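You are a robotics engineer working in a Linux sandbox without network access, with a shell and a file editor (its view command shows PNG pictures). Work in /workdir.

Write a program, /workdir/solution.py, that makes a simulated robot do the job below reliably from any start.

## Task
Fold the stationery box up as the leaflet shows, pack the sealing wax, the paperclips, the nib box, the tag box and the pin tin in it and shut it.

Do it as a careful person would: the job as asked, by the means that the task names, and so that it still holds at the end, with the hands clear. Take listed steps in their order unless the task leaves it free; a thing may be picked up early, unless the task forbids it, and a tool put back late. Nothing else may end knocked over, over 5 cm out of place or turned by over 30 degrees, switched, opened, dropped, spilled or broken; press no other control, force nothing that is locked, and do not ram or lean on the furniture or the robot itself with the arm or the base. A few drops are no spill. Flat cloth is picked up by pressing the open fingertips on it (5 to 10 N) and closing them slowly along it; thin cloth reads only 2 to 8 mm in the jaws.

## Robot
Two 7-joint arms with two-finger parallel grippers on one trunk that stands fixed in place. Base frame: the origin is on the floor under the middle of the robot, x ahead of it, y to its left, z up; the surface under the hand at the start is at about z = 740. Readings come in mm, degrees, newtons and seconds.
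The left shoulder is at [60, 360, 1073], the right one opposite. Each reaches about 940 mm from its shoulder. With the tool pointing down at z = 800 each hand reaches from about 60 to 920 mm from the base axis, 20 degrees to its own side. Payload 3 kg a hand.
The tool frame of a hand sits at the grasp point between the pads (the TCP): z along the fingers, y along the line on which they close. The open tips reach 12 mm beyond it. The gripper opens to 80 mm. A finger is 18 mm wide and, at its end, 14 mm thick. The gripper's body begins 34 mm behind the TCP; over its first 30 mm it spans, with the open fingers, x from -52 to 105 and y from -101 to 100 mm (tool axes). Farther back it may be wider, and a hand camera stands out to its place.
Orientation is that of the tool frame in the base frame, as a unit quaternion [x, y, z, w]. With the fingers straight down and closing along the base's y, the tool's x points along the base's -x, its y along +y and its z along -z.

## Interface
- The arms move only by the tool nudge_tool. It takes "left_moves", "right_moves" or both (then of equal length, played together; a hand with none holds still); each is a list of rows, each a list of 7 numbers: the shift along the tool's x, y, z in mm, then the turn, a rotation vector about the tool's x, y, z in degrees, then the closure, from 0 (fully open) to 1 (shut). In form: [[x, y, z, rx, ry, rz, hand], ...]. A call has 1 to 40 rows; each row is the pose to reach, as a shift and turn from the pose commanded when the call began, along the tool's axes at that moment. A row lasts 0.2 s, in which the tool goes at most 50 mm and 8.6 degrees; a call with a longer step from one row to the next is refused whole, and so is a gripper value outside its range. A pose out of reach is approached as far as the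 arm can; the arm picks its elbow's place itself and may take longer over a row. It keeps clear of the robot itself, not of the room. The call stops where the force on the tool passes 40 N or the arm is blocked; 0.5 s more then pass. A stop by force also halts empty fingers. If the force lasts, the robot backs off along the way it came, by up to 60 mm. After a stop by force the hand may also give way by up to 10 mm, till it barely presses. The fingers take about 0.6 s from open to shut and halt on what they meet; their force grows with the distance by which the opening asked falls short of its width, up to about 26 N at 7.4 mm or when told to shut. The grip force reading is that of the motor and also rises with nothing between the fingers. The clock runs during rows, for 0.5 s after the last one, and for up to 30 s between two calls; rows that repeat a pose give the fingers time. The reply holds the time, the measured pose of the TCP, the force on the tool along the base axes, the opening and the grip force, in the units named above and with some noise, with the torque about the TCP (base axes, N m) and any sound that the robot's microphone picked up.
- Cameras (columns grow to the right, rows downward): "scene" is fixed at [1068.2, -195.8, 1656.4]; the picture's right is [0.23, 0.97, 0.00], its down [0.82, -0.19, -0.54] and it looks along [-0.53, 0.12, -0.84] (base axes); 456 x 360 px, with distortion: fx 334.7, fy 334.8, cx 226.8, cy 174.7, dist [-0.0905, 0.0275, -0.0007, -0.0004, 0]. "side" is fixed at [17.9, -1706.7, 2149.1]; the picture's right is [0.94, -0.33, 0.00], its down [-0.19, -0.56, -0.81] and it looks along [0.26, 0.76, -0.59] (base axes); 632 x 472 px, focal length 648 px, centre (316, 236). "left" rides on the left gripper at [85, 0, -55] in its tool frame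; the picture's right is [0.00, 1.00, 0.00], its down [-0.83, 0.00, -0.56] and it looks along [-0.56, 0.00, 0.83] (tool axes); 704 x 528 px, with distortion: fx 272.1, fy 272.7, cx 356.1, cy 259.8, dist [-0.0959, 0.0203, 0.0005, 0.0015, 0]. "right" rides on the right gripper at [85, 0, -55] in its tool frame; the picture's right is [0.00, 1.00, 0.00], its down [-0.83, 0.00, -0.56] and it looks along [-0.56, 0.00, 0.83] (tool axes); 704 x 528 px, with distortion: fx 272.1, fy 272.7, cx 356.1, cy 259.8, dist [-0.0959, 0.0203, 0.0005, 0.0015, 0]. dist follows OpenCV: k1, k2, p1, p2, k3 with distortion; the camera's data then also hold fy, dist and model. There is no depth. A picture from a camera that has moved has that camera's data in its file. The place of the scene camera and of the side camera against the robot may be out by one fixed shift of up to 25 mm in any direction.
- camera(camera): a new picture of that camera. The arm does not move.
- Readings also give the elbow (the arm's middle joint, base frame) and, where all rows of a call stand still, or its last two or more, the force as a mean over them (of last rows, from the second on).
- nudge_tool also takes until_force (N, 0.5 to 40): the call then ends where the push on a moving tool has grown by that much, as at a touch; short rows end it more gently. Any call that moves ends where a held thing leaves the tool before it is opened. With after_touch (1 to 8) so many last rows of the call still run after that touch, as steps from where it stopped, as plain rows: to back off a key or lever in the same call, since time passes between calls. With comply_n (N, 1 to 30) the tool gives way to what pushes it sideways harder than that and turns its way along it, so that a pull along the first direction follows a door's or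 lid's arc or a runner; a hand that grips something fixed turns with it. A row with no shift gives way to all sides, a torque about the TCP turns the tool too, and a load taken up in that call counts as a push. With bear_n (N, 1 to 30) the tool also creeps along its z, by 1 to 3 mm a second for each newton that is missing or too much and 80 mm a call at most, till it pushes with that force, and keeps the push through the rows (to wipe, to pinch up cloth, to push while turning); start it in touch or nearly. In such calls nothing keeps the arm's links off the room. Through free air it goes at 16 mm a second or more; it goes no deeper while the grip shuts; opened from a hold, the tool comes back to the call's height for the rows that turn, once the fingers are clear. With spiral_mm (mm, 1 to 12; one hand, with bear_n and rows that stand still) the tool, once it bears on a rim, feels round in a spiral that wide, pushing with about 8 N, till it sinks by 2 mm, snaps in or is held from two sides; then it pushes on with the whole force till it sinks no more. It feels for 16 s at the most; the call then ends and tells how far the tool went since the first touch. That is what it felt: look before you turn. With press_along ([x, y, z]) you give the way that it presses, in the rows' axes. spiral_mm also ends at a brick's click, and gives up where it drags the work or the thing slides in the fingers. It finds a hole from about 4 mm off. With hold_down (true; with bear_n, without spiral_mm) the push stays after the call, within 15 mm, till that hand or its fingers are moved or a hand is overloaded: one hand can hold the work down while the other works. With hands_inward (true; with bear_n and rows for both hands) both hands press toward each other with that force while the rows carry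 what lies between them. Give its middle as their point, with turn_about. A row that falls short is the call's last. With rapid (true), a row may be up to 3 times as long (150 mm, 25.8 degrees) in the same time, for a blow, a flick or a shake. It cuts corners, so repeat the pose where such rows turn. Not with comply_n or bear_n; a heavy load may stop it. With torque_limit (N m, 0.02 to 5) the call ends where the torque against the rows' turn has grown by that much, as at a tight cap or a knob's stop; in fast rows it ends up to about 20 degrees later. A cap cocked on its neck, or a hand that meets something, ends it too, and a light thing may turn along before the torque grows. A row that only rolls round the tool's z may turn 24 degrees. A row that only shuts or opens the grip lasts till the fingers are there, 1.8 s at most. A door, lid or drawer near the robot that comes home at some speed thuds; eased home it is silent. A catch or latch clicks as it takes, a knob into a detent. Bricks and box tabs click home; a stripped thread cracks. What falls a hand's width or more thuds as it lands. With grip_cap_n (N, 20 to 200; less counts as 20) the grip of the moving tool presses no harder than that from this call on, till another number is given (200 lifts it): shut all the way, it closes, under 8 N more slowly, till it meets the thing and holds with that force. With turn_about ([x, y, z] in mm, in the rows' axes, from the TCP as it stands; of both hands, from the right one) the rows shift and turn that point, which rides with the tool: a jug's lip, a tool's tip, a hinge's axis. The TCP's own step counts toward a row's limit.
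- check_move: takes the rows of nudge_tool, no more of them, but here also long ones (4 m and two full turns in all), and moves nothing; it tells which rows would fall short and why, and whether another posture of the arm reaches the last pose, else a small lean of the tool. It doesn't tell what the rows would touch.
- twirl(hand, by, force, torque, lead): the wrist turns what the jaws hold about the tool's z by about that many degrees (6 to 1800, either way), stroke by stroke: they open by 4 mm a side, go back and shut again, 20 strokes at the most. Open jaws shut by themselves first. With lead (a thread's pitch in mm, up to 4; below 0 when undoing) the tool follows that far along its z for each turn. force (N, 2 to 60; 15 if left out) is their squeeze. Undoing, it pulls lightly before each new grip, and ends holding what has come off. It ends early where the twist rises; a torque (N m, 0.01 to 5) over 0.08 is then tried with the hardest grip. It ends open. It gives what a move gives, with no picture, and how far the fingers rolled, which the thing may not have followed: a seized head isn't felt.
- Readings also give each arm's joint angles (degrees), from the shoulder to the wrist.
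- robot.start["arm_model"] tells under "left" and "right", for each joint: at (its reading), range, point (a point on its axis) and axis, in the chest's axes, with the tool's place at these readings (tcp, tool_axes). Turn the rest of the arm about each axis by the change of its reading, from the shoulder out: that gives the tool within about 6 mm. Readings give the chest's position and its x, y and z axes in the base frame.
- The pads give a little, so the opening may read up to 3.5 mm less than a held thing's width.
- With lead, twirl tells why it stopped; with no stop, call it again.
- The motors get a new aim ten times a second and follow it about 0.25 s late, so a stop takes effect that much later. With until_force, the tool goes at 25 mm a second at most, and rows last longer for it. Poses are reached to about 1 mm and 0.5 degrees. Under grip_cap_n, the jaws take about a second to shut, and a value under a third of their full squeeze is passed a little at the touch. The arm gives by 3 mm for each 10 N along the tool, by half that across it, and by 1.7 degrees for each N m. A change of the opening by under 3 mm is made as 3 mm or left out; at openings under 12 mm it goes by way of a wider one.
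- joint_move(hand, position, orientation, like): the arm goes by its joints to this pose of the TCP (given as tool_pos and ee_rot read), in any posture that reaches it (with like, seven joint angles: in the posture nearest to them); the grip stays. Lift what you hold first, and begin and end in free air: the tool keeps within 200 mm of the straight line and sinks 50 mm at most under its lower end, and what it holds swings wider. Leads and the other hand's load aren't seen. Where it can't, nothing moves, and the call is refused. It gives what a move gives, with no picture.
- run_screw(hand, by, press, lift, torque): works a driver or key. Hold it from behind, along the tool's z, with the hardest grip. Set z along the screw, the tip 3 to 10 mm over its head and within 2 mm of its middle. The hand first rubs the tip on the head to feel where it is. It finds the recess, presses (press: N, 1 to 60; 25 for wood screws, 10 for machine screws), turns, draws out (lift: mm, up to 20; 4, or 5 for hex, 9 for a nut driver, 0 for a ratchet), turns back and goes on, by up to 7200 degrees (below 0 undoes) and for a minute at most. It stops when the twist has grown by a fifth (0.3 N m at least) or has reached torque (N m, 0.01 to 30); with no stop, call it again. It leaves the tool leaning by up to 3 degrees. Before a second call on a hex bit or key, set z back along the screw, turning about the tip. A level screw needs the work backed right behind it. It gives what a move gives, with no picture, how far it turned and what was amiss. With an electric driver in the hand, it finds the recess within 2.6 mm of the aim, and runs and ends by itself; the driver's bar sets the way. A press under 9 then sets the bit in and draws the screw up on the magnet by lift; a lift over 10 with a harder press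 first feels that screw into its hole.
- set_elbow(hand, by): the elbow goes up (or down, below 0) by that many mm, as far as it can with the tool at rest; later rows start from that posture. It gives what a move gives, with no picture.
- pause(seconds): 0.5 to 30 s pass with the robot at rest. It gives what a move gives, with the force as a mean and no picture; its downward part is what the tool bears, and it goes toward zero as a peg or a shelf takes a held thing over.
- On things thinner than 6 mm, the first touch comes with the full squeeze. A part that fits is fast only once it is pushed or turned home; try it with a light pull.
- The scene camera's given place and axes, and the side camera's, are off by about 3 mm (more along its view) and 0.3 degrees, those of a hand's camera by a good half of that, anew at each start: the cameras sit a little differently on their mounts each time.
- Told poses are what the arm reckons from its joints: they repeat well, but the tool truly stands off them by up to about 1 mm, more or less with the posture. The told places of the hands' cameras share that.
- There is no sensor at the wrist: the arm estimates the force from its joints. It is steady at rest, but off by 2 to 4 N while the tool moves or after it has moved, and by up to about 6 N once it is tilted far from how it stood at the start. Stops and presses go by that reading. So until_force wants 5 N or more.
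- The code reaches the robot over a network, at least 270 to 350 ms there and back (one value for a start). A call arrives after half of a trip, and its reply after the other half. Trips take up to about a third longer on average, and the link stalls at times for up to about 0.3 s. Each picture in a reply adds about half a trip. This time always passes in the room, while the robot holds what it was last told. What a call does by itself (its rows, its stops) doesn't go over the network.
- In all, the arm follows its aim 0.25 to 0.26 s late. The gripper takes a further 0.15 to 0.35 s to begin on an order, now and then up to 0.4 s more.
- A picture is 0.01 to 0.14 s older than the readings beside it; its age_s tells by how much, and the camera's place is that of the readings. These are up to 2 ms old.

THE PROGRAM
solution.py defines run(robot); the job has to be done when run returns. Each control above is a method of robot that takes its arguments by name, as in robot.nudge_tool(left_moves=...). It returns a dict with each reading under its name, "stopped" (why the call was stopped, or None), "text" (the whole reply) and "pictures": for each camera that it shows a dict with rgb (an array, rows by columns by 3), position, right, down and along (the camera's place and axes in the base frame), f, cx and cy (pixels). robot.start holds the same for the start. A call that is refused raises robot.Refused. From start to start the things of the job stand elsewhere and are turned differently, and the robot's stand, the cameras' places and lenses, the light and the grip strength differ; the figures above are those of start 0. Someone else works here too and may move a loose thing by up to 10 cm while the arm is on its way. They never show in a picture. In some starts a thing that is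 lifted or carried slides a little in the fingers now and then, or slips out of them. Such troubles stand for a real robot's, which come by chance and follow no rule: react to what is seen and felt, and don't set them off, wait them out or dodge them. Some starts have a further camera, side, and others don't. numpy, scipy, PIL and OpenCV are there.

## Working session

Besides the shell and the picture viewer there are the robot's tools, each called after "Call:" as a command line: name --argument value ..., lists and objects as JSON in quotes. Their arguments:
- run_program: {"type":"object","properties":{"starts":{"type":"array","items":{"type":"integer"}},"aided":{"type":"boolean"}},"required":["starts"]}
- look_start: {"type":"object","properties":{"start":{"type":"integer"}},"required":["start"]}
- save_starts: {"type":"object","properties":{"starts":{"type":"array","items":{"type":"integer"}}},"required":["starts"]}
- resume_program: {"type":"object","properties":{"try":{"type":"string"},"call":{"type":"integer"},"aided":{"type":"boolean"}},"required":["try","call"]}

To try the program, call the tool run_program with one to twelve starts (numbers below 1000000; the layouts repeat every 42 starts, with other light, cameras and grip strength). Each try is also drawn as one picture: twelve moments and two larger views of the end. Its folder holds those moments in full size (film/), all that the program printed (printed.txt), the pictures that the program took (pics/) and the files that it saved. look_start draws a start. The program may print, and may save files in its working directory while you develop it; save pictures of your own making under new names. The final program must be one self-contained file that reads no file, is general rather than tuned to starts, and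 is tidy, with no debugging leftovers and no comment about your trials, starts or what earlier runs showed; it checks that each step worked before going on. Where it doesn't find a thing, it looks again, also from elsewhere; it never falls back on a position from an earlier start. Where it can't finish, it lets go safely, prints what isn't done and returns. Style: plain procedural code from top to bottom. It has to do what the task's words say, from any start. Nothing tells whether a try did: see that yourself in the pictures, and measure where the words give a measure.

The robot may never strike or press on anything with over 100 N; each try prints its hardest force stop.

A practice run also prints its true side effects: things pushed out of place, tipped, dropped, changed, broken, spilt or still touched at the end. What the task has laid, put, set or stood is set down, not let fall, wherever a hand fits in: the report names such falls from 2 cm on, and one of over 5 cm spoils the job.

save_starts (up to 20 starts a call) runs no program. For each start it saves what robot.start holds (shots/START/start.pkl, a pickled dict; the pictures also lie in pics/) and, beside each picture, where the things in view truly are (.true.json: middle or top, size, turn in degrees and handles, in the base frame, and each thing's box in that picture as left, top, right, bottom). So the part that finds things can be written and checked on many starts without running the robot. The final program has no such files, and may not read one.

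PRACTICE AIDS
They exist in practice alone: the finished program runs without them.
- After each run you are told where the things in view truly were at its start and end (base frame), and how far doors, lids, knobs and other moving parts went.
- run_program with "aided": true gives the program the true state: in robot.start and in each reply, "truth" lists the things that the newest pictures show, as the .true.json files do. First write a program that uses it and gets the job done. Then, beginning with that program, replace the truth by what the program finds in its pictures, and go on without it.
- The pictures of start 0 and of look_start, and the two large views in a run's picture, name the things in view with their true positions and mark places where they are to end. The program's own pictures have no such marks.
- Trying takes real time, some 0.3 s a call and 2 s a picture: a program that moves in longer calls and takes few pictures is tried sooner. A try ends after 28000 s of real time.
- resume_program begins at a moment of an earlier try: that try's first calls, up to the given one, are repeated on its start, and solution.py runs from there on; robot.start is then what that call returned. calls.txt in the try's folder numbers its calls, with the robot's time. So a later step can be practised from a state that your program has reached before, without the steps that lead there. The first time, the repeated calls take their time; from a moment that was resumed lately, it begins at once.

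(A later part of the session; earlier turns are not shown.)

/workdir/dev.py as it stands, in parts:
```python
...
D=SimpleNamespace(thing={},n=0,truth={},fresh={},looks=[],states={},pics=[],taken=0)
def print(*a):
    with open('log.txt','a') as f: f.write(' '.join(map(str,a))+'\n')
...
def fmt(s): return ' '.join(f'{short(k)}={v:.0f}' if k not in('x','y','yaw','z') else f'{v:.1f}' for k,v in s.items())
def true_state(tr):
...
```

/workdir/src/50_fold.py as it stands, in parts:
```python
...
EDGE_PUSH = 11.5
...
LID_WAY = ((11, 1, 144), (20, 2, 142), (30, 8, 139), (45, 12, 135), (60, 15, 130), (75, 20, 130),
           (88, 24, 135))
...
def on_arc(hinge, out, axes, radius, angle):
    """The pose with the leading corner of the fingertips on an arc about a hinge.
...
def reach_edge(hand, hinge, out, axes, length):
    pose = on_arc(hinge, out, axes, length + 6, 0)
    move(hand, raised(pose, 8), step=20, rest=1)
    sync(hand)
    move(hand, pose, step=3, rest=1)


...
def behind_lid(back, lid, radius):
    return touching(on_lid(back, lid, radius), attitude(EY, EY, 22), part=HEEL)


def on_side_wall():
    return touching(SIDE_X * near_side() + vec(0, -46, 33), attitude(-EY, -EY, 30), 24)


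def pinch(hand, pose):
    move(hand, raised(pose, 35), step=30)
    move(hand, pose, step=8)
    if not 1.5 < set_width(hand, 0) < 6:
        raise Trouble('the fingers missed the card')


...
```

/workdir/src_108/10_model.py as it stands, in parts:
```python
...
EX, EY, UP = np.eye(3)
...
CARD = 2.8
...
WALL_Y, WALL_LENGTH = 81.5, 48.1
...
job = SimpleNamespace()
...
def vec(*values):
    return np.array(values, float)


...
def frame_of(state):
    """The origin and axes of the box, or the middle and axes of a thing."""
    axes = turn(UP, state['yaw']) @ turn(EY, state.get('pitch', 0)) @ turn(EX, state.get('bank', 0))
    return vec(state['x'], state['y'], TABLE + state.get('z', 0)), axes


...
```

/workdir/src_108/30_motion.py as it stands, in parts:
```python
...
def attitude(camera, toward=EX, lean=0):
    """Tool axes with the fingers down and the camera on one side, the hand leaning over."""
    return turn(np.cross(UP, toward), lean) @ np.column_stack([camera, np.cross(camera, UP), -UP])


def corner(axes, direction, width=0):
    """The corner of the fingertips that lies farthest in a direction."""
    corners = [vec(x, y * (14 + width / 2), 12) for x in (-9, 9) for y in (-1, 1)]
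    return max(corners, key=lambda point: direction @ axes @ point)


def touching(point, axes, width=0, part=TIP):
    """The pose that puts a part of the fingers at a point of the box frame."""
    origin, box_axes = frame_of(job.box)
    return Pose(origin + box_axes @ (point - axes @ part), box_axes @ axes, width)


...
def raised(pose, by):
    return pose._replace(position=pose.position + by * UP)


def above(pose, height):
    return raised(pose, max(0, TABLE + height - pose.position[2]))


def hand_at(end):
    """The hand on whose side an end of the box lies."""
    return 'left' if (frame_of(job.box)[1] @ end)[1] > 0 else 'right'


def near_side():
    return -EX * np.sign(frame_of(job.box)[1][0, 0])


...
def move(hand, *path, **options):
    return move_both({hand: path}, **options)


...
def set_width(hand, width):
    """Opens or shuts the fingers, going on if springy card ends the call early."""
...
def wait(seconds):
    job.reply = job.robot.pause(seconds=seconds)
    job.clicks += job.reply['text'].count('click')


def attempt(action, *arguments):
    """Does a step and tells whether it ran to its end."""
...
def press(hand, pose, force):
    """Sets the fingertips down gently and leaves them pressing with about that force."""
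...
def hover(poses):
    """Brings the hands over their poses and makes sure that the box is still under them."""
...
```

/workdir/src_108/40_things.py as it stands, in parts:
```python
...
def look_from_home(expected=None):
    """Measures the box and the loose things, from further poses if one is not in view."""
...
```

```bash
cd /workdir; cat dev.py; cat m_pack.py; cat ed.py; ls pics | head -40 | tr '\n' ' '; ls -d runs/108_*; grep -n "MARK" runs/108_start$(ls -d runs/108_* | head -1 | sed 's/.*start//')/log.txt | cut -c1-120
```

```text
# ======================= practice-only hooks
import pickle, base64, time, sys, traceback
np.set_printoptions(suppress=True,linewidth=200,formatter={'float_kind':lambda x:f'{x:.1f}'})
D=SimpleNamespace(thing={},n=0,truth={},fresh={},looks=[],states={},pics=[],taken=0)
def print(*a):
    with open('log.txt','a') as f: f.write(' '.join(map(str,a))+'\n')
KNOWN={'stops so far'}|{h+k for h in SIDE_OF for k in('_tool_pos','_ee_rot','_force','_still pressing with','_mean force','_moment','_grip_width','_grip_force','_joint angles','_elbow'," joints allow a turn about the tool's z of")}|{'t','chest position','chest axes'}
NAMES={'left side':'side-','right side':'side+','left front ear':'front ear-','right front ear':'front ear+','left back ear':'back ear-','right back ear':'back ear+','front wall':'front','wall top':'roll','inner wall':'inner','back wall':'back','lid':'lid','lid flap':'flap','left lid wing':'wing-','right lid wing':'wing+'}
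def short(k): return {'front ear+':'fe+','front ear-':'fe-','back ear+':'be+','back ear-':'be-'}.get(k,k)
def fmt(s): return ' '.join(f'{short(k)}={v:.0f}' if k not in('x','y','yaw','z') else f'{v:.1f}' for k,v in s.items())
def true_state(tr):
    tr={t['name'].replace('stationery box ',''):t for t in tr.values()}; s={}
    if 'stationery box' in tr:
        c=np.array(tr['stationery box']['centre'][:2]); P={'back wall':(0,81.5),'front wall':(0,-81.5),'left side':(-96.5,0),'right side':(96.5,0)}
        a=np.array([(0,0)]+[P[n] for n in P if n in tr],float); b=np.array([c]+[tr[n]['pivot'][:2] for n in P if n in tr],float); a0=a-a.mean(0);b0=b-b.mean(0)
        yaw=np.degrees(np.arctan2((a0[:,0]*b0[:,1]-a0[:,1]*b0[:,0]).sum(),(a0*b0).sum())) if len(a)>2 else tr['stationery box']['yaw']
        c=b.mean(0)-turn(UP,yaw)[:2,:2]@a.mean(0); s={'x':c[0],'y':c[1],'yaw':yaw}
        if tr['stationery box']['tilt']: s['tilt']=tr['stationery box']['tilt']
    s.update({NAMES[n]:tr[n]['now'] for n in NAMES if n in tr}); return s
class Proxy:
    def __init__(s,r): s.r=r; s.start=r.start; s.Refused=r.Refused; s.last={}
    def __getattr__(s,name):
        def call(**k):
            r=getattr(s.r,name)(**k); D.n+=1
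            tr={t['name']:t for t in r.get('truth') or []}; D.truth.update(tr)
            if name=='camera': D.fresh.update(tr); D.pics.append(D.taken); D.taken+=1; return r
            if name=='check_move': return r
            D.fresh=dict(tr); D.pics=[]
            with open('joints.txt','a') as f: f.write(f"{D.n} {[r[h+k_] for k_ in('_joint angles','_elbow','_tool_pos') for h in SIDE_OF]}\n")
            fr=[f for f in traceback.extract_stack()[:-1] if f.name not in('move','move_both','call','<genexpr>')][-2:]
            line=f"  {D.n} {r['t']:.0f}s {'>'.join(f.name for f in fr)}"
            for h in SIDE_OF:
                f=np.array(r[h+'_force'])
                if (h+'_moves' in k or name=='pause' or np.linalg.norm(f)>32) and hasattr(job,'box'):
                    o,A=frame_of(job.box); R=Rotation.from_quat(r[h+'_ee_rot']).as_matrix()
                    line+=f" |{h[0]} {A.T@(r[h+'_tool_pos']+12*R[:,2]-o)} F{np.round(A.T@f).astype(int)}"+(f" w{r[h+'_grip_width']:.0f}" if r[h+'_grip_width']>1 else '')+(f" g{r[h+'_grip_force']:.0f}" if fr[-1].name=='set_width' else '')
            st=true_state(tr); ch={k_:v for k_,v in st.items() if abs(v-s.last.get(k_,0))>=1.5}
            if {'x','y','yaw'}&set(ch): ch={**{k_:st[k_] for k_ in('x','y','yaw')},**ch}
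            s.last.update(ch); print(line,'|',fmt(ch))
            for n in THINGS:
                if n not in tr: continue
                c=np.array(tr[n]['centre']); h=min(SIDE_OF,key=lambda h:np.linalg.norm(c-r[h+'_tool_pos'])); R=Rotation.from_quat(r[h+'_ee_rot']).as_matrix()
                held=np.linalg.norm(c-r[h+'_tool_pos'])<40 and r[h+'_grip_force']>8 and r[h+'_grip_width']>10
                now=np.array([*(R.T@(c-r[h+'_tool_pos']) if held else c-[0,0,TABLE]),tr[n]['tilt']]); was=D.thing.get(n)
                if was and was[0]==held and abs(now-was[1]).max()<2.5: continue
                if was: print('   ~' if was[0]==held else '   =',D.n,n,'held' if held else 'free',now,*(['was',was[1]] if was[0]==held else []))
                D.thing[n]=held,now
            extra=[l for l in r['text'].split('\n') if l.split(':')[0] not in KNOWN]
            if extra: print('   !',D.n,[e[:230] for e in extra])
            return r
        return call
def wrap(name):
    def deco(f):
        g=globals()[name]; globals()[name]=lambda *a,**k:f(g,*a,**k)
    return deco
@wrap('take_view')
def _(g,hand):
    v=g(hand); v.k=D.taken-1; v.w=measured(hand).width; return v
def keep(kind,views,**k):
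    D.looks.append(dict(kind=kind,n=D.n,pics=[v.k for v in views],widths=[v.w for v in views],truth=dict(D.fresh),tint=job.table_tint,mount=job.mount,**k)); pickle.dump(D.looks,open('looks.pkl','wb'))
@wrap('measure_box')
def _(g,views,expected=None,*a):
    before=dict(job.box); st=true_state(D.fresh); t=time.process_time()
    keep('box',views,before=before,expected=expected,true=st)
    try: r=g(views,expected,*a)
    except Trouble as e:
        print('LOOK failed',e); r=None
        if not USE_TRUTH: raise
    keys=['x','y','yaw',*(expected or {})]
    err={k:(job.box[k]-st[k]+180)%360-180 for k in keys if k in st and k in job.box}
    print(f"LOOK {D.n} {fmt({k:job.box.get(k,0) for k in keys})}"+(f" ERR {fmt(err)}" if err else ''),f'{time.process_time()-t:.1f}s')
    if USE_TRUTH: job.box={**job.box,**(expected or {}),**{k:v for k,v in st.items() if k!='tilt' and(abs(v)>3 or k in job.box)}}
    return r
@wrap('find_things')
def _(g,views,names,tumbled=False):
    keep('things',views,names=list(names),box=dict(job.box),things=dict(job.things),tumbled=tumbled)
    old={n:dict(s) for n,s in job.things.items()}; t0=time.process_time(); r=g(views,names,tumbled); o=[]
    for n in names:
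        if n in r: o.append(n+' MISSING'); continue
        s=job.things[n]; t=D.fresh.get(n); c,A=frame_of(s); tilt=np.degrees(np.arccos(min(abs(A[2,2]),1)))
        e=t and np.array([*(c-t['centre']),tilt-min(t['tilt'],180-t['tilt'])])
        if tumbled or n not in old or np.hypot(s['x']-old[n]['x'],s['y']-old[n]['y'])>6 or (t and abs(e).max()>4): o.append(f"{n} {in_box(c)} yaw{(s['yaw']-job.box['yaw'])%180:.0f} tilt{tilt:.0f}"+(f' err{e}' if t else ''))
    if o: print('SEEN' if tumbled else 'THINGS',D.n,'; '.join(o),f'{time.process_time()-t0:.1f}s')
    return r
@wrap('look_down')
def _(g,*a,**k):
    r=g(*a,**k); mark('down'); return r
for _n in ('pack','put_aside','shove'):
    @wrap(_n)
    def _(g,hand,name,*a,_n=_n):
        print('DO',D.n,_n,hand,name,in_box(frame_of(job.things[name])[0])); return g(hand,name,*a)
def mark(tag):
    print('MARK',D.n,f"{job.reply['t']:.0f}s",tag,*[np.round(job.reply[h+'_joint angles']).astype(int)[[0,2,4]] for h in SIDE_OF])
    D.states[D.n]={k:(np.float16(v) if isinstance(v,np.ndarray) and v.size>1000 and v.dtype!=bool else v) for k,v in vars(job).items() if k not in('robot','reply','aim')}
    D.states[D.n]['aim']={h:tuple(p) for h,p in job.aim.items()}
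    D.states[D.n]=pickle.loads(pickle.dumps(D.states[D.n]))
    pickle.dump(D.states,open('states.pkl','wb'))
@wrap('look_from_home')
def _(g,*a,**k):
    r=g(*a,**k); mark([f.name for f in traceback.extract_stack()][-3]); return r
_run=run
def run(robot):
    try:
        if RESUME is None and 'main' not in globals(): return _run(Proxy(robot))
        p=Proxy(robot)
        if RESUME:
            import zlib
            D.n,st=pickle.loads(zlib.decompress(base64.b64decode(RESUME)))
            if 'left_tool_pos' not in p.start: p.start=p.pause(seconds=.5)
            for n_,s_ in st['things'].items(): s_['z']=max(s_['z'],THINGS[n_][2]/2)
        begin(p)
        if RESUME:
            vars(job).update({k:(np.float64(v) if isinstance(v,np.ndarray) and v.dtype==np.float16 else v) for k,v in st.items()}); job.aim={h:Pose(*v) for h,v in job.aim.items()}
        main()
    except Exception: print(traceback.format_exc())
def main():
    look_from_home(); pack_things(); shut_box()
def sub(p,a,b,new):
    p='/workdir/'+p; s=open(p).read(); i=s.index(a); j=s.index(b,i) if b else len(s); open(p,'w').write(s[:i]+new+s[j:])
def rep(p,a,b):
    p='/workdir/'+p; s=open(p).read(); assert s.count(a)==1,(p,a,s.count(a)); open(p,'w').write(s.replace(a,b))
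M,V,MO,T,B,F,P,R=['src/'+n+'.py' for n in '10_model 20_vision 30_motion 40_things 45_blank 50_fold 60_pack 90_run'.split()]
a.png b.png lay0.png lay1.png leaf5.png m0.png m1.png m10.png m11.png m12.png m2.png m3.png m5.png m6.png m7.png m8.png m9.png runs/108_start296
runs/108_start297
runs/108_start299
runs/108_start300
runs/108_start301
runs/108_start303
runs/108_start304
runs/108_start305
runs/108_start307
runs/108_start308
runs/108_start309
runs/108_start311
24:MARK 29 57s down [6 9 1] [-15 -10  -5]
46:MARK 50 98s down [6 9 0] [-8  6 -3]
57:MARK 62 123s place_blank [6 9 1] [ 26 -11  -1]
67:MARK 73 143s place_blank [6 9 1] [-7 22  2]
76:MARK 83 161s place_blank [-5 20  2] [-6 22  2]
85:MARK 93 178s place_blank [-5 20  2] [-11  26   3]
94:MARK 103 194s place_blank [-7 22  2] [-11  26   2]
103:MARK 113 210s place_blank [-7 22  2] [-10  25   2]
111:MARK 122 228s fold [-13  28   3] [-10  25   2]
119:MARK 131 245s fold [-13  28   3] [-15  30   3]
141:MARK 155 300s fold [-14  29   3] [ 0 15  1]
162:MARK 178 356s fold [-12  28   2] [ 3 12  1]
178:MARK 195 409s fold [15  0  0] [ 1 14  1]
194:MARK 212 461s fold [12  3  1] [16 -1  0]
222:MARK 242 537s fold [-7 22  2] [15  0  0]
245:MARK 265 592s fold [ 3 12  1] [14  2  0]
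266:MARK 288 644s fold [ 0 15  2] [14  1  0]
288:MARK 312 702s fold [-1 16  2] [11  4  1]
310:MARK 336 754s fold [-2 17  2] [10  5  0]
334:MARK 361 824s fold [-6 21  2] [7 8 1]
354:MARK 380 869s down [-6 16  2] [24  9 -1]
374:MARK 399 913s down [-12  16   2] [34  2  0]
394:MARK 418 956s down [27 -3  0] [20 -5  0]
414:MARK 437 997s down [ 27 -10   2] [24 -8 -1]
434:MARK 456 1041s down [ 24 -19  -3] [ 50 -19   9]
439:MARK 461 1049s shut_box [ 28 -13  -1] [13  2  0]
```

```bash
cd /workdir; grep -n "^def look\b" -A48 src/*.py | cut -d- -f3- | cut -c1-130 | head -90; grep -n "BOX_STEPS" -A4 src/20_vision.py | head -20; grep -n "def room_for_folding" -A14 src/*.py | cut -d- -f3-
```

```text
src/20_vision.py:365:def look(expected=None):
    """Measures the box with both cameras and returns their views."""
    views = [take_view(hand) for hand in SIDE_OF]
    measure_box(views, expected)
    return views

4:BOX_STEPS = {'x': 8, 'y': 8, 'yaw': 3}
5-FLAT_STEPS = {'x': 6, 'y': 6, 'yaw': 14}
6-TUMBLED_STEPS = {**FLAT_STEPS, 'z': 6, 'pitch': 14, 'bank': 14}
7-FINE_SCALES = 1, 0.5, 0.25, 0.1
8-CELL = 5
--
259:    state, agreeing = fit_edges(views, {**climb(covering, guesses, BOX_STEPS), **mount},
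260:                                {**dict.fromkeys(BOX_STEPS, 20), **dict.fromkeys(mount, 0.5)})
261-    if agreeing < 500:
262-        raise Trouble('the outline of the blank is unclear')
263-    job.mount = {key: state.pop(key) for key in mount}
264-    job.box = state
--
357:    spreads = {**dict.fromkeys(guesses[0], 1), **dict.fromkeys(BOX_STEPS, 5)}
358-    state, agreeing = max((fit_edges(views, climb(score, guesses, steps), spreads)
359:                           for steps in (panels, {**BOX_STEPS, **panels})), key=lambda fit: fit[1])
360-    if agreeing < 60:
361-        raise Trouble('the outline of the box is unclear')
362:    job.box = {**job.box, **{key: state[key] for key in (*BOX_STEPS, *panels)}}
363-
src/40_things.py:238:def room_for_folding(state):
    """The cells that the card and the hands take up while a blank in that place is folded."""
    flat = {key: state[key] for key in BOX_STEPS}
    lanes = [in_base(flat, [x * near_side() + y * EY for x, y in product(*spans)]) for spans in LANES]
    return footprint(lanes) | (distance_to(footprint(solids_of('box', flat))) < 35)


def make_room(busy):
    """Puts aside the things that lie in the busy cells."""
    for _ in range(16):
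        names = [name for name, state in job.things.items()
                 if (footprint(solids_of(name, state)) & busy).any()]
        if not names:
            return
        name = max(names, key=lambda name: abs(job.things[name]['y']))
```

View /workdir/pics/leaf5.png

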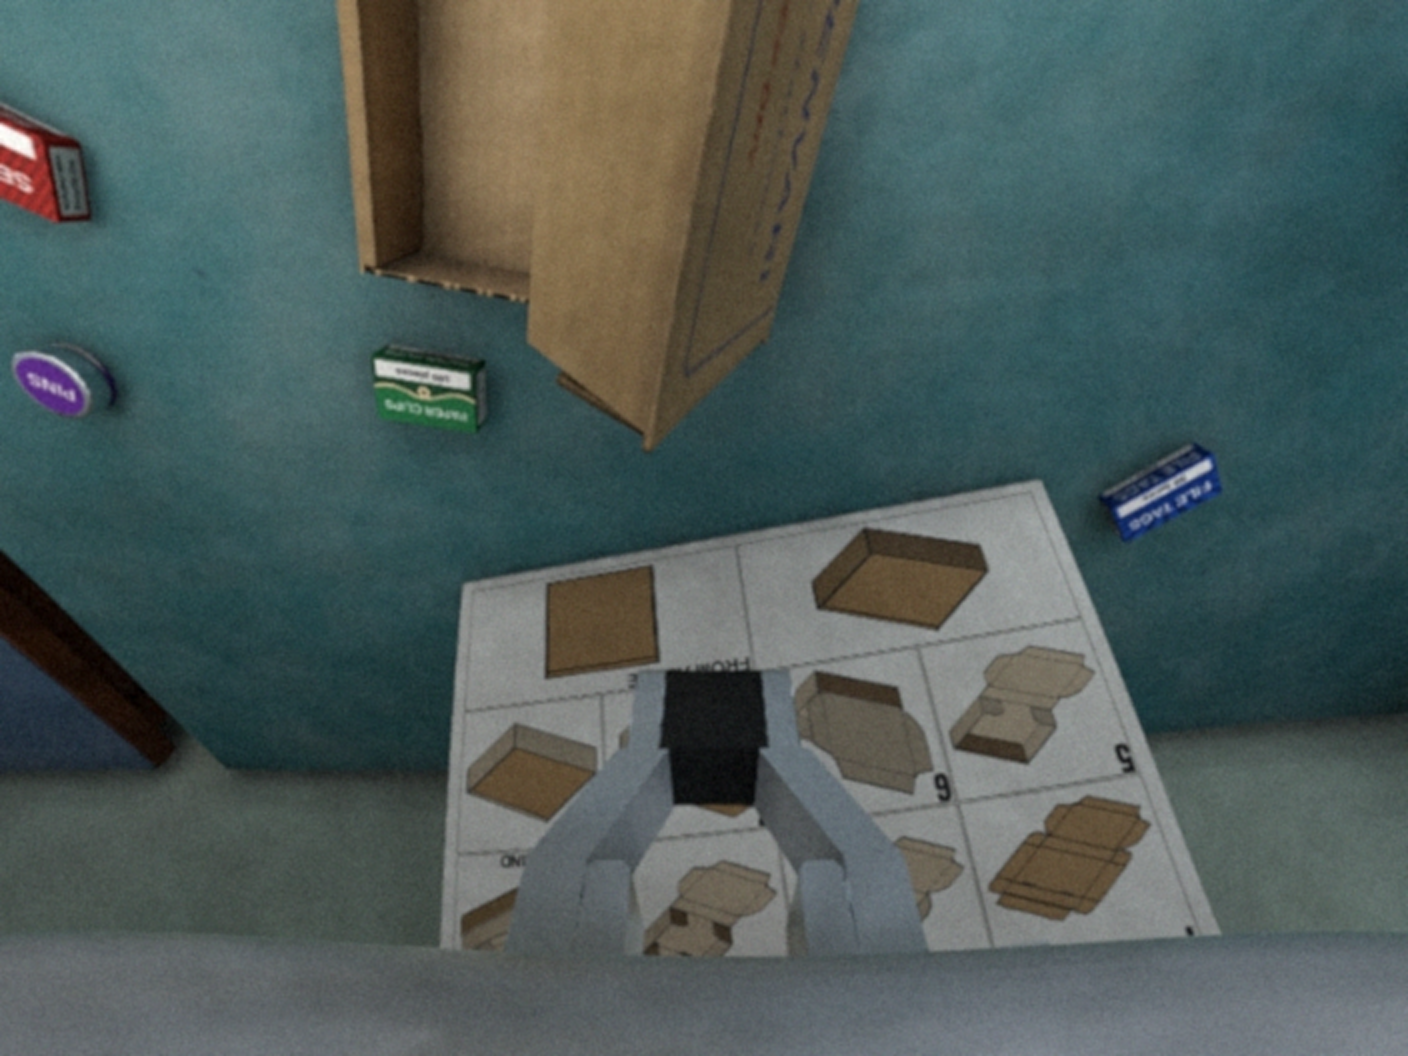

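```bash
cd /workdir; sed -n 243,335p runs/108_start296/log.txt | cut -c1-190; sed -n 436,470p runs/108_start296/log.txt | cut -c1-190; sed -n 325,364p src/20_vision.py
```

```text
  263 592s look_from_home>go_home |l [26.2 -157.2 252.4] F[-1  0 -1] w80 |r [12.1 301.6 252.3] F[ 1 -1  0] w80 | 
LOOK 265 561.3 71.8 178.6 front=90 roll=80 inner=99 ERR -0.8 0.5 0.1 front=1 roll=0 inner=-0 0.8s
MARK 265 592s fold [ 3 12  1] [14  2  0]
  266 599s fold_up>hover |l [48.7 154.7 89.1] F[ 0 -1 -1] w80 |r [-147.0 241.7 88.1] F[1 0 1] | side-=89
LOOK 268 562.0 72.0 178.6 ERR -0.3 0.7 0.2 0.2s
  269 602s fold_up>press |l [51.1 155.1 9.3] F[ 0 -1  0] w80 | 
  270 605s fold_up>press |l [51.0 155.3 6.1] F[ 9 -5 23] w80 | 
  271 607s lift_edge>reach_edge |r [-145.7 240.7 11.5] F[2 1 0] | 
  272 609s lift_edge>reach_edge |r [-147.0 239.9 3.7] F[1 1 1] | 
  273 611s fold_up>lift_edge |r [-138.5 242.4 4.6] F[-9  1  1] | 
  274 612s fold_up>lift_edge |r [-138.5 242.4 4.6] F[-9  1  1] | 
  275 615s fold_up>lift_edge |r [-130.6 243.0 26.8] F[-7  3  0] | wing-=35
  276 616s fold_up>lift_edge |r [-144.2 240.2 32.8] F[1 0 1] | wing-=13
LOOK 278 563.7 70.7 177.9 wing-=12 ERR -0.0 0.4 -0.1 wing-=-0 0.5s
  279 620s fold_up>reach_edge |r [-147.5 239.6 11.7] F[ 2 -1  2] | 
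  280 622s fold_up>reach_edge |r [-146.8 240.9 3.5] F[ 0 -2  4] | 
  281 623s fold_wing>fold_up |r [-138.8 241.9 6.2] F[-8  0  2] | 564.1 69.9 177.7 wing-=16
  282 629s fold_wing>fold_up |r [-71.9 241.7 17.9] F[0 3 4] | wing-=157
  283 636s fold_up>wait |l [50.9 155.3 6.1] F[ 7 -3 23] w80 |r [-71.8 241.7 17.5] F[1 2 4] | 
  284 638s fold_wing>fold_up |r [-143.1 241.8 32.6] F[2 0 0] | wing-=93
  285 643s look_from_home>go_home |l [29.1 -157.9 254.2] F[-1  0 -1] w80 |r [12.5 301.9 252.1] F[ 1 -1  1] w80 | 
  286 644s look_from_home>go_home |l [29.2 -157.7 254.0] F[-1  0 -1] w80 |r [12.5 301.9 252.1] F[ 1 -1  1] w80 | 
LOOK 288 563.4 71.4 177.8 wing-=94 ERR -0.8 0.6 -0.2 wing-=1 0.4s
MARK 288 644s fold [ 0 15  2] [14  1  0]
  289 652s fold_up>hover |l [-20.1 114.1 86.2] F[ 0 -1  1] w80 |r [146.5 241.7 88.6] F[2 0 3] | 
LOOK 291 564.0 71.0 177.6 ERR -0.3 0.4 -0.3 0.3s
  292 656s fold_up>press |l [-20.1 116.4 6.4] F[-1  0  0] w80 | 
  293 659s fold_up>press |l [-20.7 116.8 3.2] F[ 4 -5 22] w80 | 
  294 660s fold_up>press |l [-20.7 116.8 3.2] F[ 4 -6 24] w80 | 
  295 662s lift_edge>reach_edge |r [148.1 241.6 14.2] F[2 1 2] | 
  296 664s lift_edge>reach_edge |r [146.6 241.1 5.7] F[ 2 -1  2] | 
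  297 666s fold_up>lift_edge |r [136.9 241.7 5.6] F[10  3  4] | 
  298 668s fold_up>lift_edge |r [135.5 242.1 5.3] F[12  4  4] | 565.6 70.1 178.2
  299 670s fold_up>lift_edge |r [128.4 242.2 25.7] F[ 8  2 -1] | wing+=28
  300 672s fold_up>lift_edge |r [143.1 241.5 34.4] F[2 1 1] | wing+=9
LOOK 302 565.5 70.7 178.4 wing+=11 ERR -0.7 0.8 -0.3 wing+=2 0.5s
  303 675s fold_up>reach_edge |r [146.5 241.1 13.1] F[1 0 1] | 
  304 677s fold_up>reach_edge |r [147.3 241.2 6.1] F[2 0 2] | 
  305 679s fold_wing>fold_up |r [138.5 240.8 6.1] F[10  0  3] | 
  306 685s fold_wing>fold_up |r [71.6 241.1 19.0] F[ 3 -1  6] | wing+=156
  307 691s fold_up>wait |l [-21.4 117.4 3.1] F[-5  0 22] w80 |r [71.4 241.1 18.6] F[ 3 -1  5] | 
  308 693s fold_wing>fold_up |r [144.1 240.7 35.3] F[ 2 -1  2] | wing+=93
  309 700s look_from_home>go_home |l [29.4 -159.1 252.9] F[ 0 -1  0] w80 |r [17.7 302.2 252.9] F[0 0 2] w80 | 
  310 702s look_from_home>go_home |l [29.5 -158.9 253.1] F[ 0 -1 -1] w80 |r [17.7 302.1 253.0] F[0 0 2] w80 | 
LOOK 312 564.2 70.8 178.8 wing+=91 ERR -1.1 0.5 -0.2 wing+=-2 0.5s
MARK 312 702s fold [-1 16  2] [11  4  1]
  313 708s fold_up>hover |l [0.2 155.0 87.1] F[ 1 -1  0] w80 |r [-13.3 338.4 88.5] F[1 0 1] | 
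LOOK 315 566.0 70.1 178.5 ERR 1.4 -0.0 -0.3 0.2s
  316 711s fold_up>press |l [-0.2 154.3 9.0] F[-1  0  0] w80 | 
  317 714s fold_up>press |l [-0.7 155.4 4.9] F[ 3 -6 20] w80 | 
  318 716s fold_up>press |l [-0.8 155.4 4.8] F[ 5 -7 24] w80 | 
  319 718s lift_edge>reach_edge |r [-13.4 337.9 11.6] F[0 0 3] | 
  320 720s lift_edge>reach_edge |r [-13.2 338.0 3.6] F[1 1 4] | 
  321 722s fold_up>lift_edge |r [-13.4 332.1 3.6] F[ 0 13  5] | 
  322 723s fold_up>lift_edge |r [-13.4 332.1 3.6] F[ 0 12  5] | 
  323 726s fold_up>lift_edge |r [-13.4 324.2 26.1] F[ 1 11  4] | flap=34
  324 727s fold_up>lift_edge |r [-13.2 335.1 32.4] F[ 1 -1  2] | flap=12
LOOK 326 569.6 69.2 178.0 flap=11 ERR 4.1 0.1 -0.9 flap=-1 0.4s
  327 730s fold_up>reach_edge |r [-13.3 337.7 11.3] F[ 1 -2  2] | 
  328 732s fold_up>reach_edge |r [-13.7 338.4 3.8] F[ 1 -1  3] | 
  329 734s fold_flap>fold_up |r [-13.5 330.5 4.8] F[1 7 3] | flap=14
  330 739s fold_flap>fold_up |r [-13.4 270.8 28.4] F[0 1 6] | flap=133
  331 745s fold_up>wait |l [1.2 154.8 4.8] F[ 4 -6 24] w80 |r [-13.5 270.7 28.2] F[-1  1  5] | 
  332 748s fold_flap>fold_up |r [-13.0 335.3 33.0] F[1 0 1] | flap=78
  333 753s look_from_home>go_home |l [35.7 -159.6 252.9] F[0 1 0] w80 |r [18.8 301.4 253.0] F[ 0 -1  1] w80 | 
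  334 754s look_from_home>go_home |l [35.8 -159.4 252.7] F[0 1 0] w80 |r [18.8 301.5 252.9] F[0 0 1] w80 | 
LOOK 336 564.6 70.0 178.7 flap=77 ERR -0.6 0.7 -0.3 flap=-1 0.5s
MARK 336 754s fold [-2 17  2] [10  5  0]
  337 760s raise_back_wall>hover |l [96.0 -45.9 89.9] F[ 1 -1  0] w24 |r [0.2 304.5 88.7] F[ 2 -1  2] | 
LOOK 339 565.5 68.7 178.6 ERR 0.2 -0.5 -0.3 0.3s
  340 762s raise_back_wall>pinch |l [96.6 -45.6 68.0] F[0 0 0] w24 | 
  341 764s raise_back_wall>pinch |l [96.8 -45.8 32.4] F[1 0 1] w24 | 
  342 767s pinch>set_width |l [96.6 -45.9 32.8] F[ 1 -1  1] w3 g22 | 
  343 769s raise_back_wall>lift_lid |r [92.3 237.2 88.5] F[1 0 1] w32 | 
  344 771s lift_lid>pinch |r [91.8 237.3 50.3] F[ 2 -1  2] w32 | 
  345 773s lift_lid>pinch |r [92.1 237.2 15.6] F[1 0 1] w32 | 
  346 776s pinch>set_width |r [91.9 237.2 15.8] F[1 0 1] w3 g22 | wing+=89
  347 781s raise_back_wall>lift_lid |r [92.0 160.3 129.4] F[0 2 2] w3 | be+=86 lid=8
  348 786s lift_lid>wait |l [96.4 -47.2 32.6] F[ 1 -3  0] w3 |r [92.0 160.1 129.3] F[0 2 2] w3 | 
  349 788s raise_back_wall>lift_lid |r [92.4 204.2 92.7] F[ 0 -4  2] w3 | 565.1 68.4 178.5 be+=84
  350 790s lift_lid>set_width |r [92.0 204.3 92.7] F[ 0 -1  1] w32 g0 | lid=-0
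  351 794s raise_back_wall>lift_lid |r [0.3 305.4 179.2] F[2 1 0] | back=15
  352 797s attempt>raise_back_wall |r [-0.1 304.6 19.2] F[2 1 1] | 
  353 805s attempt>raise_back_wall |r [0.6 78.3 174.0] F[3 1 2] | 566.1 70.4 179.2 lid=16
  354 808s attempt>raise_back_wall |r [0.1 42.3 172.0] F[2 2 2] | lid=20
  355 813s attempt>raise_back_wall |r [-0.0 267.1 66.5] F[3 0 2] | be+=86 lid=6
  356 816s raise_back_wall>set_width |l [96.4 -46.0 32.9] F[0 0 0] w24 g0 | 
  357 820s look_from_home>go_home |l [30.3 -161.8 252.4] F[0 0 1] w80 |r [18.7 299.4 253.2] F[1 0 1] w80 | 
  358 822s look_from_home>go_home |l [30.4 -161.7 252.5] F[0 0 1] w80 |r [18.7 299.4 253.1] F[1 0 0] w80 | 
  359 824s look_from_home>go_home | 
LOOK 361 565.3 70.1 178.9 back=35 lid=10 ERR -0.4 0.9 -0.1 lid=4 0.6s
MARK 361 824s fold [-6 21  2] [7 8 1]
DO 361 pack right sealing wax [116.3 452.1 9.0]
  458 1047s look_from_home>go_home |l [27.8 -160.0 252.7] F[ 0 -1  1] w80 |r [19.3 300.7 252.6] F[ 0 -1  1] w80 | 
  459 1049s look_from_home>go_home | 
LOOK 461 565.4 70.1 178.9 ERR -0.9 0.8 -0.1 0.5s
MARK 461 1049s shut_box [ 28 -13  -1] [13  2  0]
  462 1055s shut_lid>hover |l [96.5 -46.3 89.7] F[0 0 1] w24 |r [0.7 292.2 88.5] F[ 2 -1  1] | 
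LOOK 464 565.4 68.9 178.7 ERR -0.5 -0.2 -0.0 0.5s
  465 1058s shut_lid>pinch |l [96.5 -46.2 68.2] F[0 0 0] w24 | 
  466 1060s shut_lid>pinch |l [97.0 -45.9 33.3] F[-1  0  1] w24 | 
  467 1062s pinch>set_width |l [97.1 -45.8 33.5] F[0 0 1] w3 g22 | 
  468 1064s attempt>shut_lid |r [-0.3 266.4 66.4] F[0 0 2] | 
  469 1072s attempt>shut_lid |r [0.8 4.3 152.1] F[3 1 2] | lid=39
  470 1074s shut_lid>set_width |l [97.1 -46.0 33.5] F[-1  0  1] w24 g0 | 
  471 1078s attempt>shut_lid |l [0.2 -149.5 84.5] F[ 0  0 -1] | 
  472 1082s attempt>shut_lid |r [-0.2 0.4 80.3] F[3 0 5] | back=90 lid=70
LOOK 474 565.6 69.6 178.9 back=75 lid=64 ERR 0.2 -0.8 -0.1 back=-15 lid=-6 0.8s
  475 1086s attempt>shut_lid |l [0.2 -94.7 80.3] F[ 0 -1 -1] |r [0.5 -0.1 79.9] F[3 0 3] | 
  476 1088s attempt>shut_lid |l [0.3 -71.7 71.8] F[ 1 -2  0] | flap=112
  477 1091s attempt>shut_lid |l [-0.2 -78.9 52.2] F[ 0 -3  4] |r [0.3 -3.5 68.1] F[1 0 3] | lid=80 flap=100
  478 1093s attempt>shut_lid |l [0.4 -99.8 66.2] F[ 0  0 -1] | flap=96
  479 1096s attempt>shut_lid |r [0.1 -5.6 50.8] F[ 7  3 21] | lid=92 flap=88
  480 1103s shut_lid>wait |l [0.8 -99.6 66.3] F[ 0  0 -1] |r [-0.1 -5.7 50.8] F[ 7  3 20] | 
  481 1105s attempt>shut_lid |r [0.6 -5.5 61.8] F[1 1 2] | back=87
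  482 1110s shut_box>go_home |l [28.7 -159.7 252.7] F[-1 -1  1] w80 |r [20.6 300.4 252.8] F[ 0 -1  2] w80 | 
  483 1111s shut_box>go_home |l [28.7 -159.7 252.8] F[-1 -1  1] w80 |r [20.6 300.3 252.8] F[ 0 -1  2] w80 | 
  484 1115s shut_box>wait |l [28.7 -159.7 252.8] F[-1 -1  1] w80 |r [20.6 300.3 252.9] F[ 0 -1  2] w80 | 
LOOK 486 564.5 70.7 179.0 back=86 lid=90 ERR -0.8 0.5 0.1 lid=-1 0.6s
The box is folded, packed and shut.
    for patch in spots:
        x, y, _ = GRID[patch].mean(axis=0)
        z = tall / 2 + CARD * (footprint(solids_of('box', job.box))[patch].mean() > 0.5)
        state = fit_thing(views, name, [{'x': x, 'y': y, 'z': z, 'yaw': yaw} for yaw in (0, 60, 120)],
                          tumbled)
        if state:
            return state
    return None


def find_things(views, names, tumbled=False):
    """Notes where those of the things lie that the views show; returns the others."""
    found = {name: find_thing(views, name, tumbled) for name in names}
    job.things.update({name: state for name, state in found.items() if state})
    return [name for name in names if not found[name]]


def measure_box(views, expected=None):
    """Fits the box's place, and the angles of the back wall and of the panels that have moved.

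    A panel keeps its expected angle unless the silhouette speaks against that.
    """
    evidence = [box_evidence(view) for view in views]
    expected = expected or ({'back': job.box['back']} if 'back' in job.box else {})

    def score(state):
        surprise = sum(abs(state[panel] - angle) for panel, angle in expected.items())
        return overlap(views, evidence, 'box', state) - 3 * surprise

    guesses = [{**job.box, **{panel: part * angle for panel, angle in expected.items()}}
               for part in ((1, 0.6, 0.1) if expected else (1,))]
    panels = dict.fromkeys(expected, 12)
    spreads = {**dict.fromkeys(guesses[0], 1), **dict.fromkeys(BOX_STEPS, 5)}
    state, agreeing = max((fit_edges(views, climb(score, guesses, steps), spreads)
                           for steps in (panels, {**BOX_STEPS, **panels})), key=lambda fit: fit[1])
    if agreeing < 60:
        raise Trouble('the outline of the box is unclear')
    job.box = {**job.box, **{key: state[key] for key in (*BOX_STEPS, *panels)}}
```

```bash
cd /workdir; cat > m_order.py <<'E'
def astride(x, lean, cam=-1):
    axes = attitude(cam*near_side(), -EY, lean)
    return touching(x*near_side() + vec(0, 62, CARD), axes, 80, corner(axes, -EY, 80) * vec(0, 1, 1))

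def step6():
    hand, holder = hand_at(EY), hand_at(-EY)
    edge = WALL_Y * EY + 30 * near_side(), EY, attitude(EY, near_side(), 15), 241.5
    hover({holder: on_side_wall(), hand: on_arc(*edge, 0)})
    pinch(holder, on_side_wall())
    hinge,out,axes,length=edge
    reach_edge(hand, *edge)
    unloaded, depth = vec(*job.reply[hand + '_force']), 6
    move(hand, on_arc(hinge - depth * out, out, axes, length, 0), step=2, rest=1)
    push = (job.reply[hand + '_force'] - unloaded) @ frame_of(job.box)[1] @ out
    depth += np.clip((EDGE_PUSH - push) / 1.6, 0, 6); print('depth',depth)
    move(hand, on_arc(hinge - depth * out, out, axes, length, 0), step=2, rest=1)
    for a0 in range(0,60,10):
        move(hand, *(on_arc(hinge - np.interp(a, (34, 60), (depth, 4.5)) * out, out, axes, length, a) for a in (a0+3,a0+6,a0+10)), step=6, rest=1)
        tr()
    move(hand, on_arc(hinge, out, axes, length + 12, 60), step=10)
    wait(1); tr()
    move(hand, above(behind_lid(6, 0, 210), 190), behind_lid(3, 0, 210))
    for b,l,r in LID_WAY:
        move(hand, behind_lid(b,l,r+40), step=8); tr()
    wait(1)
    move(hand, *(behind_lid(b,l,r+40) for b,l,r in LID_WAY[:0:-1]), step=14)
    set_width(holder, 24)

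def tr():
    for c in ('scene',):
        job.robot.camera(camera=c)
    s=true_state(D.fresh); print('    TRUE',fmt({k:s[k] for k in ('x','y','yaw','tilt','back','lid','flap') if k in s}))

def main():
    job.edge_height=0
    look_from_home()
    attempt(step6)
    look_from_home({'back':42,'lid':6}); tr()
    holder=hand_at(-EY)
    hover({holder: astride(-20,30)})
    for lean in (30,20,10):
        move(holder, raised(astride(-20,lean),4), step=15); tr()
    press(holder, astride(-20,0), 25); tr()
    wait(10); tr()
    for lean in (0,10,20,30):
        move(holder, raised(astride(-20,lean),4), step=8); tr()
    look_from_home({'back':20,'lid':2}); tr()
E
./build.py main=m_order.py from=108_start296:265; ls runs/108_start296 
```

```text
calls.txt
film
film.png
joints.txt
log.txt
looks.pkl
pics
printed.txt
solution.py
states.pkl
```

Call:
resume_program --try "108_start296" --call 265 --aided true

```text
start 296: the program ran to its end; ended at 734 s after 81 calls; force stops 0; side effects: none; picture: runs/110_start296/film.png
truly, at the start (base frame, mm): stationery box middle [592.0, 225.0, 741.0], turned 150.0 degrees; sealing wax middle [477.0, -208.0, 749.0], turned -53.0 degrees; stationery box inside top [592.0, 223.0, 743.0], turned 150.0 degrees; paperclips middle [641.0, -162.0, 750.0], turned 13.0 degrees; nib box middle [470.0, 564.0, 749.0], turned 7.0 degrees; tag box middle [613.0, 489.0, 749.0], turned -143.0 degrees; pin tin middle [534.0, -334.0, 750.0], turned -13.0 degrees; stationery box right front ear middle [542.0, 378.0, 741.0], turned to -0.0 degrees (shut 90.0, open 0.0); stationery box left lid wing middle [583.0, -12.0, 741.0], turned to 0.0 degrees (shut 90.0, open 0.0); stationery box right side middle [488.0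, 285.0, 741.0], turned to 0.0 degrees (shut 90.0, open 0.0); stationery box wall top middle [659.0, 340.0, 741.0], turned to -0.0 degrees (shut 90.0, open 0.0); stationery box front wall middle [645.0, 317.0, 741.0], turned to -0.0 degrees (shut 90.0, open 0.0); stationery box inner wall middle [672.0, 363.0, 741.0], turned to 0.0 degrees (shut 90.0, open 0.0); stationery box lid flap middle [441.0, -37.0, 741.0], turned to 0.0 degrees (shut 90.0, open 0.0); stationery box lid middle [489.0, 46.0, 741.0], turned to 0.0 degrees (shut 90.0, open 0.0); stationery box left back ear middle [644.0, 74.0, 741.0], turned to 0.0 degrees (shut 90.0, open 0.0)
truly, at the end (base frame, mm): stationery box middle [562.0, 72.0, 741.0], turned 179.0 degrees; sealing wax middle [440.0, -380.0, 749.0], turned -53.0 degrees; stationery box inside top [562.0, 70.0, 743.0], turned 179.0 degrees; paperclips middle [730.0, -255.0, 750.0], turned 14.0 degrees; nib box middle [470.0, 564.0, 749.0], turned 7.0 degrees; tag box middle [613.0, 489.0, 749.0], turned -143.0 degrees; pin tin middle [534.0, -334.0, 750.0], turned -13.0 degrees; stationery box wall top middle [564.0, 150.0, 790.0], turned to 79.9 degrees (shut 90.0, open 0.0); stationery box front wall middle [564.0, 153.0, 766.0], turned to 89.5 degrees (shut 90.0, open 0.0); stationery box inner wall middle [564.0, 146.0, 767.0], turned to 99.1 degrees (shut 90.0, open 0.0); stationery box right front ear middle [497.0, 152.0, 765.0], turned to 89.6 degrees (shut 90.0, open 0.0); stationery box lid flap middle [555.0, -231.0, 742.0], turned to 1.1 degrees (shut 90.0, open 0.0); stationery box left front ear middle [632.0, 148.0, 766.0], turned to 89.6 degrees (shut 90.0, open 0.0); stationery box lid middle [557.0, -135.0, 741.0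], turned to -0.0 degrees (shut 90.0, open 0.0); stationery box right lid wing middle [447.0, -135.0, 742.0], turned to 0.3 degrees (shut 90.0, open 0.0); stationery box right side middle [466.0, 74.0, 766.0], turned to 90.7 degrees (shut 90.0, open 0.0)
truly, parts that move: stationery box right front ear turns from 90 (shut) to 0 (open) degrees: -0 at the start, -26.3 to 146.4 on the way, 89.6 at the end; stationery box left lid wing turns from 90 (shut) to 0 (open) degrees: 0 at the start, 0 to 0.1 on the way, 0.1 at the end; stationery box right side turns from 90 (shut) to 0 (open) degrees: 0 at the start, 0 to 147.4 on the way, 90.7 at the end; stationery box wall top turns from 90 (shut) to 0 (open) degrees: -0 at the start, -0.1 to 98.4 on the way, 79.9 at the end; stationery box front wall turns from 90 (shut) to 0 (open) degrees: -0 at the start, -0 to 90.5 on the way, 89.5 at the end; stationery box inner wall turns from 90 (shut) to 0 (open) degrees: 0 at the start, -0.4 to 110.9 on the way, 99.1 at the end; stationery box lid flap turns from 90 (shut) to 0 (open) degrees: 0 at the start, 0 to 1.1 on the way, 1.1 at the end; stationery box lid turns from 90 (shut) to 0 (open) degrees: 0 at the start, 0 to 6.6 on the way, -0 at the end
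```

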